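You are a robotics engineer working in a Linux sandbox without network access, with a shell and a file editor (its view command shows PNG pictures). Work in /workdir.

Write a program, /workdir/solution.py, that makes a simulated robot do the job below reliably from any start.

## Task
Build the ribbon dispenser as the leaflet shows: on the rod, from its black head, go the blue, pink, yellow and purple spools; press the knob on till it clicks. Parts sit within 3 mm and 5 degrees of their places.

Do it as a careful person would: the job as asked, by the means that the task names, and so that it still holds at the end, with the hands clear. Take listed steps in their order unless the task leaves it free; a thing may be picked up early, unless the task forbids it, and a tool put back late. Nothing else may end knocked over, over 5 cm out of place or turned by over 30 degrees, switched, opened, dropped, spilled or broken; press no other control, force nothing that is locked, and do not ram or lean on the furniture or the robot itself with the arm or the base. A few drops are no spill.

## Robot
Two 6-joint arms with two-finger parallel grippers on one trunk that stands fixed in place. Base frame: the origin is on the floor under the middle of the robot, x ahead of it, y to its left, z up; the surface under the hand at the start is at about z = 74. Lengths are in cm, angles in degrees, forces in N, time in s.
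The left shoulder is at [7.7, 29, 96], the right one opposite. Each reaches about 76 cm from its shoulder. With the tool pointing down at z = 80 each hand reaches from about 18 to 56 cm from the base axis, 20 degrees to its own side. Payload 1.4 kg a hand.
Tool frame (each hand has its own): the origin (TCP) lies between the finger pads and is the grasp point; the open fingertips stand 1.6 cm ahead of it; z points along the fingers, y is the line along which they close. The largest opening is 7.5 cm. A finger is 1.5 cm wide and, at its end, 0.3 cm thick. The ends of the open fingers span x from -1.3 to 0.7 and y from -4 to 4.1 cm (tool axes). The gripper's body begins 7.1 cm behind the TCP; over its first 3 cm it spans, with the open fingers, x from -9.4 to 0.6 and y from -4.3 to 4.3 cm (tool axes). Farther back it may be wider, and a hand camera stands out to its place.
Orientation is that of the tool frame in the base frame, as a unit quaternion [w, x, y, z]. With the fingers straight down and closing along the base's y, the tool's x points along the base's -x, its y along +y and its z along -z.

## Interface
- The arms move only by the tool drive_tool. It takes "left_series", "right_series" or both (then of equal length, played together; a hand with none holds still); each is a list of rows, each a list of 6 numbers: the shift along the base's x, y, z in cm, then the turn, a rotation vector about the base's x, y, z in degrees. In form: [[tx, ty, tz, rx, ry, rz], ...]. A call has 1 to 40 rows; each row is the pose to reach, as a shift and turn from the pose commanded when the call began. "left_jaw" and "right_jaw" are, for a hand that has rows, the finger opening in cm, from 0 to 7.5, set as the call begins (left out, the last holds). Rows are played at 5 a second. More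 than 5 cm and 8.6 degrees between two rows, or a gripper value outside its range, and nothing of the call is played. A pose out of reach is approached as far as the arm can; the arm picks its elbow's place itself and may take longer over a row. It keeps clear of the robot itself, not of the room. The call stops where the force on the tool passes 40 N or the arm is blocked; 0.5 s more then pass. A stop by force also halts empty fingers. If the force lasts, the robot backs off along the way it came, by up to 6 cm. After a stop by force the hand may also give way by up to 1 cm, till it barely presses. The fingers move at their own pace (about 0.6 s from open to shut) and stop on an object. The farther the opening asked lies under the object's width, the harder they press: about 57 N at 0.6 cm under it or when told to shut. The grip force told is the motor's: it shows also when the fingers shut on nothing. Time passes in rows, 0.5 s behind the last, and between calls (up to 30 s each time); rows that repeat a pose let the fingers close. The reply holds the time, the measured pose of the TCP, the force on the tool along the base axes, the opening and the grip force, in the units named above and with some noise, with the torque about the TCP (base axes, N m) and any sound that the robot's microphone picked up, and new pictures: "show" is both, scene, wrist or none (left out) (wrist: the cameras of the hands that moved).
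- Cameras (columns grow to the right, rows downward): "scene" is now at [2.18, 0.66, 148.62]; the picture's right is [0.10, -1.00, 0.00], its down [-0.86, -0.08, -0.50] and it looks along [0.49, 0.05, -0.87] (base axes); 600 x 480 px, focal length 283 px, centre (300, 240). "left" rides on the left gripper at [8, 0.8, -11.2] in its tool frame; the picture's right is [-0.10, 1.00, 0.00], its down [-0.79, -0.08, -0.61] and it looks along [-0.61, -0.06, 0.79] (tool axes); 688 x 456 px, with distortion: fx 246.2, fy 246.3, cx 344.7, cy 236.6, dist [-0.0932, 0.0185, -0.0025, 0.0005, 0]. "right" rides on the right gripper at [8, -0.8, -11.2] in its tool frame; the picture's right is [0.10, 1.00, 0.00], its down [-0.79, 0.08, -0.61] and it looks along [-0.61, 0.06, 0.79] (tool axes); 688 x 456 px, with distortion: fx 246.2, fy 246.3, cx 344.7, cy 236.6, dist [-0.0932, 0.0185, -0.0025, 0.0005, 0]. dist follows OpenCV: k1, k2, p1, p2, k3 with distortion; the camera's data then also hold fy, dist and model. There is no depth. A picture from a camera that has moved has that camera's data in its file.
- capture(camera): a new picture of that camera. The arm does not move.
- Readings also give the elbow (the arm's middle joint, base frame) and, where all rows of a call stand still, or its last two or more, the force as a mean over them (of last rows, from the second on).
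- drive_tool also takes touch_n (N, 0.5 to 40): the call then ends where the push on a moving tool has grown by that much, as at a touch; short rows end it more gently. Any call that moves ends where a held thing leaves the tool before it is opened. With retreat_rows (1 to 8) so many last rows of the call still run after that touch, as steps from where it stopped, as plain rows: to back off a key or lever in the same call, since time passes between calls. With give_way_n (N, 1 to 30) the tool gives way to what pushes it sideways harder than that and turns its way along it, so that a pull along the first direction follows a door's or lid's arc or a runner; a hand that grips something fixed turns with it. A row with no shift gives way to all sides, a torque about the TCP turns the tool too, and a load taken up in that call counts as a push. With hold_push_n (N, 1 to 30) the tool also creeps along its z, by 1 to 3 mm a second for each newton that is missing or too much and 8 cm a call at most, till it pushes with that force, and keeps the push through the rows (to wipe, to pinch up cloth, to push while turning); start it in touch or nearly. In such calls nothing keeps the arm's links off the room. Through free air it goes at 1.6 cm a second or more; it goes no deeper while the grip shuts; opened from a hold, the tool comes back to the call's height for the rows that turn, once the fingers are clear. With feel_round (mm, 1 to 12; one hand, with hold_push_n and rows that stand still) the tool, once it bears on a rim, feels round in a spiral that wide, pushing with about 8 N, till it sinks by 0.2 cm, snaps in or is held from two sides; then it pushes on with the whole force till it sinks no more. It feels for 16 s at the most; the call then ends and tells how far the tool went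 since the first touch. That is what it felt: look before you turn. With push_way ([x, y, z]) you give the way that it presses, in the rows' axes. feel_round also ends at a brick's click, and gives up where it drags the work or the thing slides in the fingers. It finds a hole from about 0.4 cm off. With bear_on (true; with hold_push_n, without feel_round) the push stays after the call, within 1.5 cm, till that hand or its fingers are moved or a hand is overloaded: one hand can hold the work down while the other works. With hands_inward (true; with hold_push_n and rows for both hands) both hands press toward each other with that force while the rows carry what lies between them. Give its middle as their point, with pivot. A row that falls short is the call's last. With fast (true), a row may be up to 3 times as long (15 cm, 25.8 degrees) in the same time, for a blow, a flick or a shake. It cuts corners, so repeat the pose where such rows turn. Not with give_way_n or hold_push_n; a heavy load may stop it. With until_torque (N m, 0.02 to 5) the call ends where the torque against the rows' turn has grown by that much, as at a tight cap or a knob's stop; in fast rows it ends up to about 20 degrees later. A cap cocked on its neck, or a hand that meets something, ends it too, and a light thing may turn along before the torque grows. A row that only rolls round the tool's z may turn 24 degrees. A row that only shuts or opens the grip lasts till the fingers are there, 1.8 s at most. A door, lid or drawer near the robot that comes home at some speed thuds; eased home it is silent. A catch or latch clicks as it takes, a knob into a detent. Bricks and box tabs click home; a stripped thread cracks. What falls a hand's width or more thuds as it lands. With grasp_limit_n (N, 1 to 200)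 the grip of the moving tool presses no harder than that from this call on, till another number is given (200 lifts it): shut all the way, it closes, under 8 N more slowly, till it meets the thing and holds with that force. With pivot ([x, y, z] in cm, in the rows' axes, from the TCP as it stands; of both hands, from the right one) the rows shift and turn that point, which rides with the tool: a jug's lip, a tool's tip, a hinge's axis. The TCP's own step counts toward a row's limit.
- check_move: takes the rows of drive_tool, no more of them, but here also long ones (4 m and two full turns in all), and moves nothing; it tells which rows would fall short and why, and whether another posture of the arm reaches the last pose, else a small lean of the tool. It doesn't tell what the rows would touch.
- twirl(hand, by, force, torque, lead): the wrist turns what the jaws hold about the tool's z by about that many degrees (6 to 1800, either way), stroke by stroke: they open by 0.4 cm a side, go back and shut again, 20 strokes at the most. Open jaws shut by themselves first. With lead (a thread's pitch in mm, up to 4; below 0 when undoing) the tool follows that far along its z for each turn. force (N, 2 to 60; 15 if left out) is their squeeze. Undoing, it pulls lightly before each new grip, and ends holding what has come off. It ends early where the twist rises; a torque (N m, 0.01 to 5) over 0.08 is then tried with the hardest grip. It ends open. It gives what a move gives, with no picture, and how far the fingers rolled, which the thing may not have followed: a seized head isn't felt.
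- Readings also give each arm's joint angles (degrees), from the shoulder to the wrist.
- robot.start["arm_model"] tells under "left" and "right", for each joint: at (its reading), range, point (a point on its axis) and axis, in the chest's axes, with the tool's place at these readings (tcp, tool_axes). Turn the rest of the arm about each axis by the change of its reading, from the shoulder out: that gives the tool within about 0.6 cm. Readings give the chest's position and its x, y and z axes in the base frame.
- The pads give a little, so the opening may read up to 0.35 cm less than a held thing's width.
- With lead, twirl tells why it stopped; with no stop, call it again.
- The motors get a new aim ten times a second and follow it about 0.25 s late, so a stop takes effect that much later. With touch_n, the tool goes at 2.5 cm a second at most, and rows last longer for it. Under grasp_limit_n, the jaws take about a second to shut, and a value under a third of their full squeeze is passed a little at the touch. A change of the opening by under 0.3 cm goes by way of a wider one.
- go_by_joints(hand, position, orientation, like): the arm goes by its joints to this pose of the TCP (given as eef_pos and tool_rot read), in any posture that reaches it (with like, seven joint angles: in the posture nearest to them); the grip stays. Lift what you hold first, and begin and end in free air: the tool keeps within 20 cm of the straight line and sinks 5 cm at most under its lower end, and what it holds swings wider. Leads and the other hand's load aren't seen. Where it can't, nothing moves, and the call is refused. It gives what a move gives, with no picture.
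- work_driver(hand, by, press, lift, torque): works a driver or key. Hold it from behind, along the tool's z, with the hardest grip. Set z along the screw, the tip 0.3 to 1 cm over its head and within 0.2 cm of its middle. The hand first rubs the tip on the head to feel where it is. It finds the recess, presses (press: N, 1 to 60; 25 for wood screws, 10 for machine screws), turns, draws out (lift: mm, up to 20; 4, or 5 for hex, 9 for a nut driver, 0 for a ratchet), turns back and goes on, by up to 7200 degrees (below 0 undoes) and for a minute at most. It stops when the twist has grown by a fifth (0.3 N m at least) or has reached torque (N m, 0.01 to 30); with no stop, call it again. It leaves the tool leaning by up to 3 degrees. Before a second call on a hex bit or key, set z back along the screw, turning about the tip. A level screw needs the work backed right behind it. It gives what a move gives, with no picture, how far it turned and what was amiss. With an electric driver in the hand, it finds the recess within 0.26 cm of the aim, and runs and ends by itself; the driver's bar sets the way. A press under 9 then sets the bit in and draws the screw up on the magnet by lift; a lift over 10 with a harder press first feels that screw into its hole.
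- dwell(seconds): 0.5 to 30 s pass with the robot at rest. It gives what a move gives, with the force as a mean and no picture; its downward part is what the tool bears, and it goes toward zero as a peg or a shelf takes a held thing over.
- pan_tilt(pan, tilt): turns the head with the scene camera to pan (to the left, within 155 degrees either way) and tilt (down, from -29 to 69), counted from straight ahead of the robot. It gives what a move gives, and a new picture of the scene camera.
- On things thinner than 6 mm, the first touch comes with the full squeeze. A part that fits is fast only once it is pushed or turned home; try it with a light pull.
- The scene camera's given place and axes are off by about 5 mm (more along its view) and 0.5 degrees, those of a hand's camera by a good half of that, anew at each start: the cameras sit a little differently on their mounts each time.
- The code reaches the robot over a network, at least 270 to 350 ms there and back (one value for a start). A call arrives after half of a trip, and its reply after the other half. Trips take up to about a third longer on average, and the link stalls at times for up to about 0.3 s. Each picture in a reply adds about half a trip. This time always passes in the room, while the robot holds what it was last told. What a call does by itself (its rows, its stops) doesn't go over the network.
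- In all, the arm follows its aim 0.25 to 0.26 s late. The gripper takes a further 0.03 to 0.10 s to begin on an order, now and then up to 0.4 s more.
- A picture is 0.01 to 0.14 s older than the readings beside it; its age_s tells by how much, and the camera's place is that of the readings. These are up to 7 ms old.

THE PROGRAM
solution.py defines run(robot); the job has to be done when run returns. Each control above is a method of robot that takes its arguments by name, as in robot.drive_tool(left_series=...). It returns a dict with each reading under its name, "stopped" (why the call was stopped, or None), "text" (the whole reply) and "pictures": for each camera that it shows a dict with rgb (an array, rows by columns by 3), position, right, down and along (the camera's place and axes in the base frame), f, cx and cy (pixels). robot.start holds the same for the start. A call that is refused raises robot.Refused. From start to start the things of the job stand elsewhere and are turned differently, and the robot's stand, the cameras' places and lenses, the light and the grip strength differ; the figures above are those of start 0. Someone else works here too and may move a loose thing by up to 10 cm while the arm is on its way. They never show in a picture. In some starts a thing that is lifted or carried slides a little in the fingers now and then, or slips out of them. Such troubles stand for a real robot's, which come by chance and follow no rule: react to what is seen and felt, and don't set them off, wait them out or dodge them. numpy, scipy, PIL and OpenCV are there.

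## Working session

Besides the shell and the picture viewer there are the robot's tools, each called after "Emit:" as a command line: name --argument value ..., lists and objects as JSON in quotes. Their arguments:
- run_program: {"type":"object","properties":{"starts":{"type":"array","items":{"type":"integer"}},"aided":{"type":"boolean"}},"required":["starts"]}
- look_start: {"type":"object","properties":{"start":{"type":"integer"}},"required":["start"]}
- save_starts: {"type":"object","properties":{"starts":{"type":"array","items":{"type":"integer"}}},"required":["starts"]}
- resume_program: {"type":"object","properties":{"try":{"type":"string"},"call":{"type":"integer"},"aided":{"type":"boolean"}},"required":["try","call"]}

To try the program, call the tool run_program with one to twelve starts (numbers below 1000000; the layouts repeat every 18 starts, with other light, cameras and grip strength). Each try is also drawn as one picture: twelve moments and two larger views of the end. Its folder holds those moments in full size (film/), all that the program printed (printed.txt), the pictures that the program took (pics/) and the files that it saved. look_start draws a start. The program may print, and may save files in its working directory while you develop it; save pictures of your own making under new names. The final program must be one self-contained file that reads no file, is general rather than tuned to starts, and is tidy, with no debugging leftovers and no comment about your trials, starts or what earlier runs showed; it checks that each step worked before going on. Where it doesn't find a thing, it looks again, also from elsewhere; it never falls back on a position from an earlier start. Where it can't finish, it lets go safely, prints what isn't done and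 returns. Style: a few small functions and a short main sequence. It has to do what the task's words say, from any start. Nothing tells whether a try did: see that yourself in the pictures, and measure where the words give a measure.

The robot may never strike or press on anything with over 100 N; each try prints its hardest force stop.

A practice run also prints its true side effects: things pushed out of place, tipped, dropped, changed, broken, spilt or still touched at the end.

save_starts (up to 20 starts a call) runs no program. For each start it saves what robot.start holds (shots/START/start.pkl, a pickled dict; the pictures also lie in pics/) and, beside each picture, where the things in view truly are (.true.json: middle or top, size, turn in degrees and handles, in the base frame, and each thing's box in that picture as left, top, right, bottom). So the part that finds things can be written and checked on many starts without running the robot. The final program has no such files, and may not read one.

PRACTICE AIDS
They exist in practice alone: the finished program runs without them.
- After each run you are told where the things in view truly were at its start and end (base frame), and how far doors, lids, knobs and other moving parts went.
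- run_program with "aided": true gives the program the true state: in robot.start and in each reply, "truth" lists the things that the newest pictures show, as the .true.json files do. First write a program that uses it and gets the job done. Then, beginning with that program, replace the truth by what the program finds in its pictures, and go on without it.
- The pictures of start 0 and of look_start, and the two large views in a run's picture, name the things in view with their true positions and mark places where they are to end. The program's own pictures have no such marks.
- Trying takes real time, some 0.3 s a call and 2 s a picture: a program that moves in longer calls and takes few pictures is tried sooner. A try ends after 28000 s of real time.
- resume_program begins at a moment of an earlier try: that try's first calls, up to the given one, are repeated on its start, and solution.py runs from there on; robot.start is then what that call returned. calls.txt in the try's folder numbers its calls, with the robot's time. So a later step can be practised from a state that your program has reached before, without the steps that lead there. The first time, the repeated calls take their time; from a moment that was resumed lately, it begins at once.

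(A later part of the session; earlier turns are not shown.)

```bash
cd /workdir; ls; ls src dev runs; wc -l src/*.py dev/*.py
```

```text
dev
m0.png
m1.png
pics
runs
shots
solution.py
src
start0
truth_all.txt
v.png
dev:
__pycache__
dbg.py
edgefit.py
ex.py
fingfit.py
kin.py
lib.py
meas.py
mont.py

runs:
002_start5
003_start0
004_start6
005_start0

src:
a_geometry.py
b_shapes.py
c_tracker.py
d_kinematics.py
e_arm.py
f_job.py
  174 src/a_geometry.py
   77 src/b_shapes.py
  222 src/c_tracker.py
   58 src/d_kinematics.py
  158 src/e_arm.py
  262 src/f_job.py
   35 dev/dbg.py
   32 dev/edgefit.py
   22 dev/ex.py
   38 dev/fingfit.py
   34 dev/kin.py
   18 dev/lib.py
   38 dev/meas.py
   15 dev/mont.py
 1183 total
```

```bash
cd /workdir; cat src/a_geometry.py src/b_shapes.py
```

```text
"""Builds the ribbon dispenser. Lengths are in cm, angles in degrees, poses are 4 x 4 matrices."""
import itertools

import cv2
import numpy as np
from numpy.linalg import inv, norm
from scipy.spatial import ConvexHull
from scipy.spatial.transform import Rotation

X, Y, Z = np.eye(3)


# ---------------------------------------------------------------- poses and solids

def shift(x=0.0, y=0.0, z=0.0):
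    pose = np.eye(4)
    pose[:3, 3] = x, y, z
    return pose


def turn(x=0.0, y=0.0, z=0.0):
    pose = np.eye(4)
    pose[:3, :3] = cv2.Rodrigues(np.radians([x, y, z]))[0]
    return pose


def step(six):
    """The pose made of a shift and a rotation vector."""
    return shift(*six[:3]) @ turn(*six[3:])


def pose_of(place, axes):
    pose = shift(*place)
    pose[:3, :3] = Rotation.from_matrix(np.transpose(axes)).as_matrix()
    return pose


def rotvec(pose):
    return Rotation.from_matrix(pose[:3, :3]).as_rotvec(degrees=True)


def between(a, b):
    """The shift and turn, in the base's axes, that lead from pose a to pose b."""
    return np.r_[b[:3, 3] - a[:3, 3], rotvec(b @ inv(a))]


def moved(pose, six):
    """The pose after a shift and a turn in the base's axes."""
    new = turn(*six[3:]) @ pose
    new[:3, 3] = pose[:3, 3] + six[:3]
    return new


def apply(pose, points):
    return np.asarray(points) @ pose[:3, :3].T + pose[:3, 3]


def unit(v):
    return v / (norm(v, axis=-1, keepdims=True) + 1e-12)


def angle(a, b):
    return np.degrees(np.arccos(np.clip(unit(a) @ unit(b), -1, 1)))


class Hull:
    """A convex solid with flat faces."""

    def __init__(self, corners, paint, spacing=0.3):
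        corners = np.array(corners, float)
        hull = ConvexHull(corners)
        self.paint = paint
        self.planes = np.unique(hull.equations.round(6) + 0.0, axis=0)
        on = np.abs(corners @ self.planes[:, :3].T + self.planes[:, 3]) < 1e-4
        rows = []
        for i, j in itertools.combinations(sorted(hull.vertices), 2):
            faces = np.flatnonzero(on[i] & on[j])
            if len(faces) == 2:
                way = corners[j] - corners[i]
                count = int(norm(way) / spacing + 0.5)
                rows += [[*(corners[i] + way * (k + 0.5) / count), *unit(way), *faces] for k in range(count)]
        rows = np.array(rows)
        self.points, self.ways, self.faces = rows[:, :3], rows[:, 3:6], rows[:, 6:].astype(int)
        self.skin = np.vstack([corners, self.points])

    def distance(self, points):
        return (points @ self.planes[:, :3].T + self.planes[:, 3]).max(1)

    def hit(self, eye, rays):
        """How far along each ray the solid begins, and its normal there."""
        slope = rays @ self.planes[:, :3].T + 1e-12
        far = -(self.planes[:, :3] @ eye + self.planes[:, 3]) / slope
        entries = np.where(slope < 0, far, -np.inf)
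        enter, leave = entries.max(1), np.where(slope > 0, far, np.inf).min(1)
        return np.where((enter < leave) & (enter > 0), enter, np.inf), self.planes[entries.argmax(1), :3]

    def edges(self, eye):
        """Points on the edges that face the eye, and the edges' directions."""
        facing = (self.planes[:, :3] @ eye + self.planes[:, 3] > 0)[self.faces].any(1)
        return self.points[facing], self.ways[facing]


class Drum:
    """A cylinder that runs from low to high along one of its part's axes."""

    def __init__(self, radius, low, high, paint, axis=Z, at=(0, 0, 0)):
        self.radius, self.half, self.paint, self.axis = radius, (high - low) / 2, paint, axis
        self.middle = at + axis * (low + high) / 2
        phases = np.linspace(0, 2 * np.pi, max(20, int(radius * 20)), endpoint=False)[:, None]
        self.spokes = np.cos(phases) * np.roll(axis, 1) + np.sin(phases) * np.roll(axis, 2)
        self.spine = self.middle + np.arange(0.15 - self.half, self.half - 0.1, 0.25)[:, None] * axis
        levels = np.linspace(-self.half, self.half, int(self.half * 2) + 2)
        self.skin = np.vstack([self.middle + axis * level + radius * self.spokes[::2] for level in levels])

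    def distance(self, points):
        along = (points - self.middle) @ self.axis
        across = norm(points - self.middle - along[:, None] * self.axis, axis=1)
        return np.maximum(np.abs(along) - self.half, across - self.radius)

    def hit(self, eye, rays):
        level, slope = (eye - self.middle) @ self.axis, rays @ self.axis + 1e-12
        start, flat = eye - self.middle - level * self.axis, rays - slope[:, None] * self.axis
        a, b = (flat * flat).sum(1) + 1e-12, flat @ start
        root = np.sqrt(np.maximum(b * b - a * (start @ start - self.radius ** 2), 0))
        wall, cap = (-b - root) / a, -level / slope - self.half / np.abs(slope)
        enter = np.maximum(wall, cap)
        leave = np.minimum((root - b) / a, cap + 2 * self.half / np.abs(slope))
        normals = np.where((wall > cap)[:, None], unit(start + flat * wall[:, None]),
                           -np.sign(slope)[:, None] * self.axis)
        return np.where((enter < leave) & (enter > 0), enter, np.inf), normals

    def edges(self, eye):
        level = (eye - self.middle) @ self.axis
        flat = eye - self.middle - level * self.axis
        cos = min(self.radius / (norm(flat) + 1e-9), 1)
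        points, ways = [], []
        for side in (1, -1):
            near = (self.spokes @ flat > self.radius) & (self.half > 0.1)
            spokes = self.spokes[near | (side * level > self.half)]
            points.append(self.middle + side * self.half * self.axis + self.radius * spokes)
            ways.append(np.cross(spokes, self.axis))
            if cos < 1:
                flank = cos * unit(flat) + side * np.sqrt(1 - cos * cos) * np.cross(self.axis, unit(flat))
                points.append(self.spine + self.radius * flank)
                ways.append(np.tile(self.axis, (len(self.spine), 1)))
        return np.vstack(points), np.vstack(ways)


class Ball:
    def __init__(self, radius, middle, paint):
        self.radius, self.middle, self.paint = radius, middle, paint
        self.skin = middle + radius * np.vstack([np.eye(3), -np.eye(3)])

    def distance(self, points):
        return norm(points - self.middle, axis=1) - self.radius

    def hit(self, eye, rays):
        start = eye - self.middle
        a, b = (rays * rays).sum(1), rays @ start
        square = b * b - a * (start @ start - self.radius ** 2)
        enter = (-b - np.sqrt(np.abs(square))) / a
        return np.where((square > 0) & (enter > 0), enter, np.inf), unit(start + rays * enter[:, None])

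    def edges(self, eye):
        view = unit(eye - self.middle)
        side, phases = unit(np.cross(view, X + Y / 3)), np.linspace(0, 2 * np.pi, 16, endpoint=False)[:, None]
        spokes = np.cos(phases) * side + np.sin(phases) * np.cross(view, side)
        return self.middle + self.radius * spokes, np.cross(spokes, view)


def box(xs, ys, zs, paint, spacing=0.3):
    """A box; a single number stands for that far to both sides."""
    spans = [(-s, s) if np.isscalar(s) else s for s in (xs, ys, zs)]
    return Hull(list(itertools.product(*spans)), paint, spacing)
# ---------------------------------------------------------------- the kit and the hands

COLOURS = ("blue", "pink", "yellow", "purple")
PAINT = {"board": (190, 160, 115), "beech": (195, 153, 102), "walnut": (105, 64, 48), "slot": (105, 78, 48),
         "pit": (35, 25, 22), "white": (215, 215, 215), "steel": (150, 150, 150), "black": (42, 42, 44),
         "red": (180, 45, 48), "blue": (55, 100, 180), "pink": (215, 120, 160), "yellow": (215, 180, 50),
         "purple": (115, 62, 160), "table": (100, 135, 125), "finger": (42, 42, 44)}
BOARD_THICK, HOLDER_X, HOLDER_YS = 0.6, 3.5, (16.5, 22.5)
BASE_TOP, SLOT_Y, SLOT_FLOOR = 2.2, 6.1, 0.7
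UPRIGHT_TOP, PEG_TOP, HOLE_Z = 8.9, 10.4, 4.42
HEAD, ROD_STEP, ROD_END = 1.8, 13.4, 14.5


def board_shape():
    """The origin is in the middle of the top; the ledge is at the far side."""
    solids = [box(10.5, 34, (-BOARD_THICK, 0), "board", 0.8), box((9.7, 10.5), 34, (0, 2.4), "beech", 0.8)]
    solids += [box((HOLDER_X - 4, HOLDER_X + 4), (y - 1.55, y + 1.55), (0, 1.35), "beech", 0.5) for y in HOLDER_YS]
    return solids + [box((-7.7, -4.3), (y - 0.5, y + 0.5), (0, 1.7), "unseen") for y in (19, 28)]


def base_shape():
    solids = [box(4.2, 8.5, (0.15, BASE_TOP), "beech", 0.4)]
    for side in (1, -1):
        solids.append(box((side * 1.5, side * 2.3), 5.4, (BASE_TOP, 3.0), "beech", 0.4))
        solids.append(box(2.56, (side * SLOT_Y - 0.55, side * SLOT_Y + 0.55), (BASE_TOP - 0.1, BASE_TOP + 0.005),
                          "slot", 0.25))
    return solids


def upright_shape():
    return [box(2.5, 0.5, (0, UPRIGHT_TOP), "walnut"), Drum(0.4, UPRIGHT_TOP, PEG_TOP - 0.4, "beech"), Ball(0.4, Z * (PEG_TOP - 0.4), "beech"),
            Drum(0.47, -0.505, 0.505, "bore", Y, Z * HOLE_Z)]


def spool_shape(colour):
    return [Drum(2.38, -1.2, 1.2, colour), Drum(2.6, 1.2, 1.3, colour), Drum(2.6, -1.3, -1.2, colour),
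            Drum(1.62, -1.305, 1.305, "white"), Drum(0.64, -1.31, 1.31, "pit")]


def rod_shape():
    """The origin is under the head; z runs to the tip."""
    return [Drum(1.19, -HEAD, 0, "black"), Drum(0.4, 0, ROD_STEP, "steel"),
            Drum(0.28, ROD_STEP, ROD_END - 0.28, "steel"), Ball(0.28, Z * (ROD_END - 0.28), "steel")]


def knob_shape():
    """The hole opens toward -z."""
    return [Drum(1.2, -0.9, 0.9, "red"), Drum(0.3, -0.905, 0, "pit")]


def handle_shape():
    return [box(1.0, 7.4, 0.6, "walnut")] + [Drum(0.48, -0.605, 0.605, "bore", Z, Y * y) for y in (SLOT_Y, -SLOT_Y)]


def finger_shape(side):
    """The origin is on the pad."""
    tip = [(0.6, 0, 1.6), (-0.6, 0, 1.7), (0.6, 0.14, 1.6), (-0.6, 0.14, 1.7)]
    waist = [(0.63, 0, -1.0), (-2.63, 0, -1.0), (0.63, 0.62, -1.0), (-2.63, 0.62, -1.0)]
    knuckle = [(0.7, 0, -4.7), (-5.5, 0, -4.7), (0.7, 2.04, -4.7), (-5.5, 2.04, -4.7)]
    solids = [Hull(np.array(corners) * (1, side, 1), "finger") for corners in (tip + waist, waist + knuckle)]
    return solids + [box((-6.4, 0.8), (0, side * 2.4), (-6.6, -4.6), "unseen", 0.8)]


def palm_shape(camera):
    """The gripper's body and motor, and the camera on its stalk."""
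    cube = np.array(list(itertools.product((-1, 1), repeat=3)))
    stalk = np.vstack([apply(camera, -0.8 * Z) + 0.5 * cube, (-2, 0, -13) + 0.5 * cube])
    return [box((-9.4, 0.7), 4.7, (-9.6, -6.6), "unseen", 1.0), Drum(3.0, -20, -9.6, "unseen", Z, -4.4 * X),
            box((-2.4, 0.7), 4.7, (-6.6, -6.0), "unseen", 1.0),
            Hull(apply(camera, 1.3 * (cube - 0.6 * Z)), "air", 1.3), Hull(stalk, "air", 1.0)]


def surroundings_shape():
    """The table, and the room behind and beside the board that is left to other things."""
    behind = [(x, y, z) for x, z in ((12, 0), (20, 28), (40, 0), (40, 28)) for y in (-60, 60)]
    return [box(40, 70, (-5, -BOARD_THICK), "unseen", 20), Hull(behind, "air", 20),
            box(25, (38, 70), (-1, 5), "air", 20), box(25, (-70, -38), (-1, 5), "air", 20)]
```

```bash
cd /workdir; cat src/c_tracker.py src/d_kinematics.py
```

```text
# ---------------------------------------------------------------- seeing

class Frame:
    """A rigid thing whose pose is kept relative to its parent's."""

    def __init__(self, name, parent, local, shape, index):
        self.name, self.parent, self.local, self.shape = name, parent, local, shape
        self.index = np.arange(6 * index, 6 * index + 6)
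        self.shown, self.match = 0, 0.0  # how much edge the last picture should show, and the share found
        self.twins, self.rests, self.pinched = [], [], 0.0
        self.skin = np.vstack([solid.skin for solid in shape] or [np.zeros((0, 3))])

    @property
    def pose(self):
        return self.local if self.parent is None else self.parent.pose @ self.local

    @property
    def place(self):
        return self.pose[:3, 3]

    def rides_on(self, other):
        return self is other or (self.parent is not None and self.parent.rides_on(other))


class Picture:
    def __init__(self, data):
        self.rgb = cv2.GaussianBlur(data["rgb"].astype(np.float32), (0, 0), 0.6)
        self.focal = np.array([data["f"], data.get("fy", data["f"])])
        self.centre = np.array([data["cx"], data["cy"]])
        self.lens = np.array(data.get("dist", np.zeros(5)), float)

    def pixels(self, flat):
        """From the ideal image plane at distance 1 to pixels."""
        k1, k2, p1, p2, k3 = self.lens
        x, y = flat[..., 0], flat[..., 1]
        r = x * x + y * y
        gain = 1 + r * (k1 + r * (k2 + r * k3))
        bent = np.stack([x * gain + 2 * p1 * x * y + p2 * (r + 2 * x * x),
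                         y * gain + 2 * p2 * x * y + p1 * (r + 2 * y * y)], -1)
        return bent * self.focal + self.centre

    def inside(self, flat):
        pixels = self.pixels(np.clip(flat, -3, 3))
        return ((pixels > 4) & (pixels < np.array(self.rgb.shape[1::-1]) - 5)).all(-1)

    def sample(self, flat):
        return cv2.remap(self.rgb, self.pixels(flat).astype(np.float32), None, cv2.INTER_LINEAR,
                         borderMode=cv2.BORDER_REPLICATE)


TINT = np.array([[0.2, 1, 0], [0.2, -1, 1], [0.2, 0, -1]])  # from log RGB to brightness and two hues


def cast(frames, eye, rays):
    """For each ray, how far it gets and the tint that it should meet (nan if unknown)."""
    depth, tint = np.full(len(rays), np.inf), np.full((len(rays), 3), np.nan)
    for frame in frames:
        pose = frame.pose
        own_eye, own_rays = apply(inv(pose), eye), rays @ pose[:3, :3]
        ways = unit(own_rays)
        for solid in (solid for solid in frame.shape if solid.paint != "air"):
            low, high = solid.skin.min(0), solid.skin.max(0)
            middle = (low + high) / 2 - own_eye
            near = np.flatnonzero(middle @ middle - (ways @ middle) ** 2 < (norm(high - low) / 2 + 0.1) ** 2)
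            far, normals = solid.hit(own_eye, own_rays[near])
            first = far < depth[near]
            light = 0.5 * (np.maximum(normals[first] @ pose[2, :3], -0.3) - 1)
            depth[near[first]] = far[first]
            tint[near[first]] = (np.log(PAINT.get(solid.paint, [np.nan] * 3)) + light[:, None]) @ TINT
    return depth, tint


class Edges:
    """The model's edges that a camera should see, each with the likeliest edges near it in the picture."""

    def __init__(self, frames, camera, picture, reach, only=None):
        self.frames, self.camera, self.focal = frames, camera, picture.focal[0]
        pose = camera.pose
        self.eye, self.axes = pose[:3, 3], pose[:3, :3]
        rows = np.vstack(list(self.outlines(only)))
        seen = (rows[:, :3] - self.eye) @ self.axes
        keep = (seen[:, 2] > 1) & picture.inside(seen[:, :2] / np.maximum(seen[:, 2:], 1))
        rows, seen = rows[keep], seen[keep]
        flat, ways = seen[:, :2] / seen[:, 2:], rows[:, 3:6] @ self.axes
        along = ways[:, :2] - flat * ways[:, 2:]
        across = unit(along)[:, ::-1] * (1, -1)
        rays = np.vstack([np.c_[flat + across * off / self.focal, np.ones(len(flat))] for off in (0, 1.5, -1.5)])
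        depth, tint = cast(frames, self.eye, rays @ self.axes.T)
        depth, tint = depth.reshape(3, -1), tint.reshape(3, -1, 3)
        keep = (depth[0] > seen[:, 2] - 0.06) & (depth.min(0) > seen[:, 2] - 1.0)
        keep &= ~(norm(tint[1] - tint[2], axis=1) < 0.12)
        self.points, self.owner, self.solid = rows[keep, :3], rows[keep, 6].astype(int), rows[keep, 7].astype(int)
        self.ways = rows[keep, 3:6]
        self.flat, self.across, self.depth = flat[keep], across[keep], seen[keep, 2]
        self.weight = np.minimum(norm(along[keep], axis=1) * 0.1 * self.focal / self.depth, 1)
        self.offsets, self.quality = self.measure(picture, (tint[1] - tint[2])[keep], reach)

    def outlines(self, only):
        """Rows of point, direction and owner; with only, of the frames that it moves against the camera."""
        for number, frame in enumerate(self.frames):
            if only and frame.rides_on(only) == self.camera.rides_on(only):
                continue
            pose = frame.pose
            for k, solid in enumerate(frame.shape):
                if solid.paint not in ("unseen", "air"):
                    points, ways = solid.edges(apply(inv(pose), self.eye))
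                    yield np.c_[apply(pose, points), ways @ pose[:3, :3].T, np.tile((number, k), (len(points), 1))]

    def measure(self, picture, expected, reach):
        """Offsets in pixels of the best colour steps across each edge, and how well they suit it."""
        if not len(self.flat):
            return np.zeros((2, 0, 1))
        offsets = np.arange(-reach - 2, reach + 3)
        line = self.flat[:, None] + self.across[:, None] * offsets[:, None] / self.focal
        along = (self.across[:, ::-1] * (1, -1))[:, None] / self.focal
        colours = np.mean([picture.sample(line + along * off) for off in (-1.3, 0, 1.3)], 0)
        rise, level = colours[:, 2:] - colours[:, :-2], colours[:, 2:-2] + 12
        size = norm(rise, axis=2)
        before, here, after = size[:, :-2], size[:, 1:-1], size[:, 2:]
        change = (rise[:, 1:-1] / level) @ TINT
        expected = np.nan_to_num(expected)
        agree = np.where(norm(expected, axis=1)[:, None] > 0.12, (unit(change) * unit(expected)[:, None]).sum(2), 0.5)
        strength = norm(change, axis=2) / (0.04 + 0.08 * norm(expected, axis=1))[:, None]
        quality = (here >= before) * (here > after) * np.clip(agree * 1.5, 0, 1) * (1 - np.exp(-strength ** 2))
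        quality *= 1 - np.exp(-(here / 7) ** 2)
        exact = offsets[2:-2] + 0.5 * (after - before) / np.maximum(2 * here - before - after, 1e-6)
        best = np.argsort(-quality, axis=1)[:, :2 + reach // 5]
        return np.take_along_axis(exact, best, 1), np.take_along_axis(quality, best, 1)

    def slopes(self, frame):
        """How many pixels each edge moves for a shift or turn of the frame in its own axes."""
        sign = np.array([f.rides_on(frame) - self.camera.rides_on(frame) for f in self.frames])[self.owner]
        pull = np.c_[self.across, -(self.across * self.flat).sum(1)] @ self.axes.T
        pull *= (sign * self.focal / self.depth)[:, None]
        pose = frame.pose
        return np.c_[pull @ pose[:3, :3], np.radians(np.cross(self.points - pose[:3, 3], pull) @ pose[:3, :3])]

    def nearest(self, moves, width):
        """The offset that each edge takes as its own once it has moved, and the trust in it."""
        trust = self.quality * np.exp(-0.5 * np.minimum(((self.offsets - moves[:, None]) / width) ** 2, 50))
        rows, best = np.arange(len(moves)), trust.argmax(1)
        return np.clip(self.offsets[rows, best], -99, 99), trust[rows, best]

    def search(self, frame, spread, random, count=60):
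        """The step of one frame, within its spread, that lays most of its edges on the picture's."""
        slopes = self.slopes(frame) @ np.linalg.cholesky(spread + 1e-10 * np.eye(6))
        rows = random.permutation(np.flatnonzero(slopes.any(1)))[:300]
        if len(rows) < 8:
            return np.zeros(6)
        slopes, offsets = slopes[rows], self.offsets[rows].astype(np.float32)
        quality = (self.quality[rows] * self.weight[rows, None]).astype(np.float32)
        tries = random.normal(size=(count, 6)) * np.linspace(0, 1.5, count)[:, None]
        for width in np.geomspace(max(1.0, 0.4 * norm(slopes, axis=1).mean()), 0.9, 7):
            miss = offsets - (tries @ slopes.T).astype(np.float32)[..., None]
            trust = quality * np.exp(-0.5 * np.minimum((miss / np.float32(width)) ** 2, 50))
            score = trust.max(2).sum(1) - 0.5 * (tries ** 2).sum(1)
            trust /= (0.3 + trust.sum(2, keepdims=True)) * width ** 2 * 4
            stiffness = (slopes.T * trust.sum(2)[:, None]) @ slopes + np.eye(6)
            tries += np.linalg.solve(stiffness, ((trust * miss).sum(2) @ slopes - tries)[..., None])[..., 0]
        return np.linalg.cholesky(spread + 1e-10 * np.eye(6)) @ tries[score.argmax()]


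class Scene:
    """All frames with the joint uncertainty of their poses: a Kalman filter fed by edges in pictures."""

    def __init__(self):
        self.frames, self.spread, self.random = [], np.zeros((0, 0)), np.random.default_rng(0)

    def add(self, name, parent, local, shape=(), doubt=(0, 0)):
        frame = Frame(name, parent, local, shape, len(self.frames))
        self.frames.append(frame)
        self.spread = np.pad(self.spread, (0, 6))
        self.loosen(frame, doubt)
        return frame

    def loosen(self, frame, doubt, axes=None):
        """Adds doubt (cm and degrees, one value or three of each) along the frame's axes or those of a pose."""
        root = np.diag(np.r_[np.ones(3) * doubt[0], np.ones(3) * doubt[1]])
        if axes is not None:
            own = inv(frame.pose) @ axes
            lever = np.radians(np.cross(own[:3, 3], own[:3, :3].T).T)
            root = np.block([[own[:3, :3], lever], [np.zeros((3, 3)), own[:3, :3]]]) @ root
        self.spread[np.ix_(frame.index, frame.index)] += root @ root.T

    def put(self, frame, parent, pose, doubt, axes=None):
        """Forgets what was known of the frame's pose and begins anew."""
        frame.parent, frame.local = parent, inv(parent.pose) @ pose
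        self.spread[frame.index] = self.spread[:, frame.index] = 0
        self.loosen(frame, doubt, axes)

    def nudge(self, origins, steps):
        for frame, origin in zip(self.frames, origins):
            frame.local = origin @ step(steps[frame.index])

    def try_out(self, frame, camera, picture):
        """Shifts the frame alone onto the picture; the score is above 0 if enough of its edges are there."""
        spread = self.spread[np.ix_(frame.index, frame.index)]
        found = Edges(self.frames, camera, picture, 12, frame).search(frame, spread, self.random, 12)
        frame.local = frame.local @ step(found)
        edges = Edges(self.frames, camera, picture, 3, frame)
        return edges.weight @ (edges.nearest(np.zeros(len(edges.flat)), 0.8)[1] - 0.3)

    def fit(self, camera, picture, unsure=()):
        """Lays the model on the picture: first each unsure frame by a wide search, then all together."""
        origins, steps = [f.local for f in self.frames], np.zeros(len(self.spread))
        for frame in unsure:
            spread = self.spread[np.ix_(frame.index, frame.index)]
            steps[frame.index] += Edges(self.frames, camera, picture, 25, frame).search(frame, spread, self.random)
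            self.nudge(origins, steps)
        for widths in ((2.0, 1.5, 1.2, 1.0), (1.0, 0.8, 0.7, 0.7)):
            edges, start = Edges(self.frames, camera, picture, 5), steps
            slopes = np.hstack([edges.slopes(frame) for frame in self.frames])
            for width in widths:
                offsets, trust = edges.nearest(slopes @ (steps - start), width)
                weighted = slopes.T * trust * edges.weight / (1.5 * width) ** 2
                spread = np.linalg.solve(np.eye(len(steps)) + self.spread @ (weighted @ slopes), self.spread)
                steps = spread @ (weighted @ (offsets + slopes @ start))
            self.nudge(origins, steps)
        self.spread = (spread + spread.T) / 2
        for number, frame in enumerate(self.frames):
            weight = edges.weight * (edges.owner == number)
            frame.shown, frame.match = weight.sum(), weight @ trust / (weight.sum() + 1e-9)
# ---------------------------------------------------------------- moving

JOINTS = [0, 1, 3, 4, 5, 6]  # the readings that belong to joints that move


def swing(a, b, axis):
    """The turn about the axis that leads from direction a to direction b."""
    return np.degrees(np.arctan2(np.linalg.det([axis, a, b]), a @ b - (a @ axis) * (b @ axis)))


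class Chain:
    """An arm's kinematics: a yaw joint, three pitch joints and two joints that cross in the wrist."""

    def __init__(self, model, chest):
        self.rest, self.range = np.array(model["at"])[JOINTS], np.array(model["range"])[JOINTS]
        self.points = apply(chest, model["point"])[JOINTS]
        self.axes = unit(np.array(model["axis"])[JOINTS] @ chest[:3, :3].T)
        self.tool = chest @ pose_of(model["tcp"], model["tool_axes"])
        self.wrist = self.points[5] + self.axes[5] * (self.axes[5] @ (self.points[4] - self.points[5]))

    def links(self, joints):
        """How each link has moved from its rest."""
        moves = [shift(*point) @ turn(*axis * change) @ shift(*-point)
                 for point, axis, change in zip(self.points, self.axes, joints - self.rest)]
        return list(itertools.accumulate(moves, np.matmul))

    def pose(self, joints):
        return self.links(joints)[-1] @ self.tool

    def slopes(self, joints):
        """The tool's shift and turn for a degree of each joint."""
        links = self.links(joints)
        axes = np.array([link[:3, :3] @ axis for link, axis in zip(links, self.axes)])
        levers = (links[-1] @ self.tool)[:3, 3] - [apply(link, point) for link, point in zip(links, self.points)]
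        return np.vstack([np.radians(np.cross(axes, levers)).T, axes.T])

    def solve(self, pose):
        """The joints for a pose of the tool, and their least distance in degrees from a limit."""
        foot, shoulder, elbow, forearm = self.points[:4]
        up, pitch, _, _, lean, roll = self.axes
        move = pose @ inv(self.tool)
        yaw = swing(self.wrist - foot, apply(move, self.wrist) - foot, up)
        move = shift(*foot) @ turn(*-yaw * up) @ shift(*-foot) @ move
        aim, before = move[:3, :3] @ roll, swing(pitch, roll, lean)
        leaned, pitched = np.sign(before) * angle(pitch, aim) - before, swing(roll, aim, pitch)
        rolled = swing(lean, (turn(*-leaned * lean) @ turn(*-pitched * pitch) @ move)[:3, :3] @ lean, roll)
        span = apply(move, self.wrist) + apply(turn(*pitched * pitch), forearm - self.wrist) - shoulder
        upper, lower = elbow - shoulder, forearm - elbow
        cos = (span @ span - upper @ upper - lower @ lower) / (2 * norm(upper) * norm(lower))
        bent = np.degrees(np.arccos(np.clip(cos, -1, 0.99))) - swing(upper, lower, pitch)
        raised = swing(upper + apply(turn(*bent * pitch), lower), span, pitch)
        joints = (self.rest + [yaw, raised, bent, pitched - raised - bent, leaned, rolled] + 180) % 360 - 180
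        stretch = norm(upper) + norm(lower) - norm(span) - 0.2
        return joints, min((joints - self.range[:, 0]).min() - 1, (self.range[:, 1] - joints).min() - 1, 3 * stretch)

    def nearest(self, pose):
        """Joints within their limits that come close to the pose."""
        return np.clip(self.solve(pose)[0], self.range[:, 0] + 1, self.range[:, 1] - 1)
```

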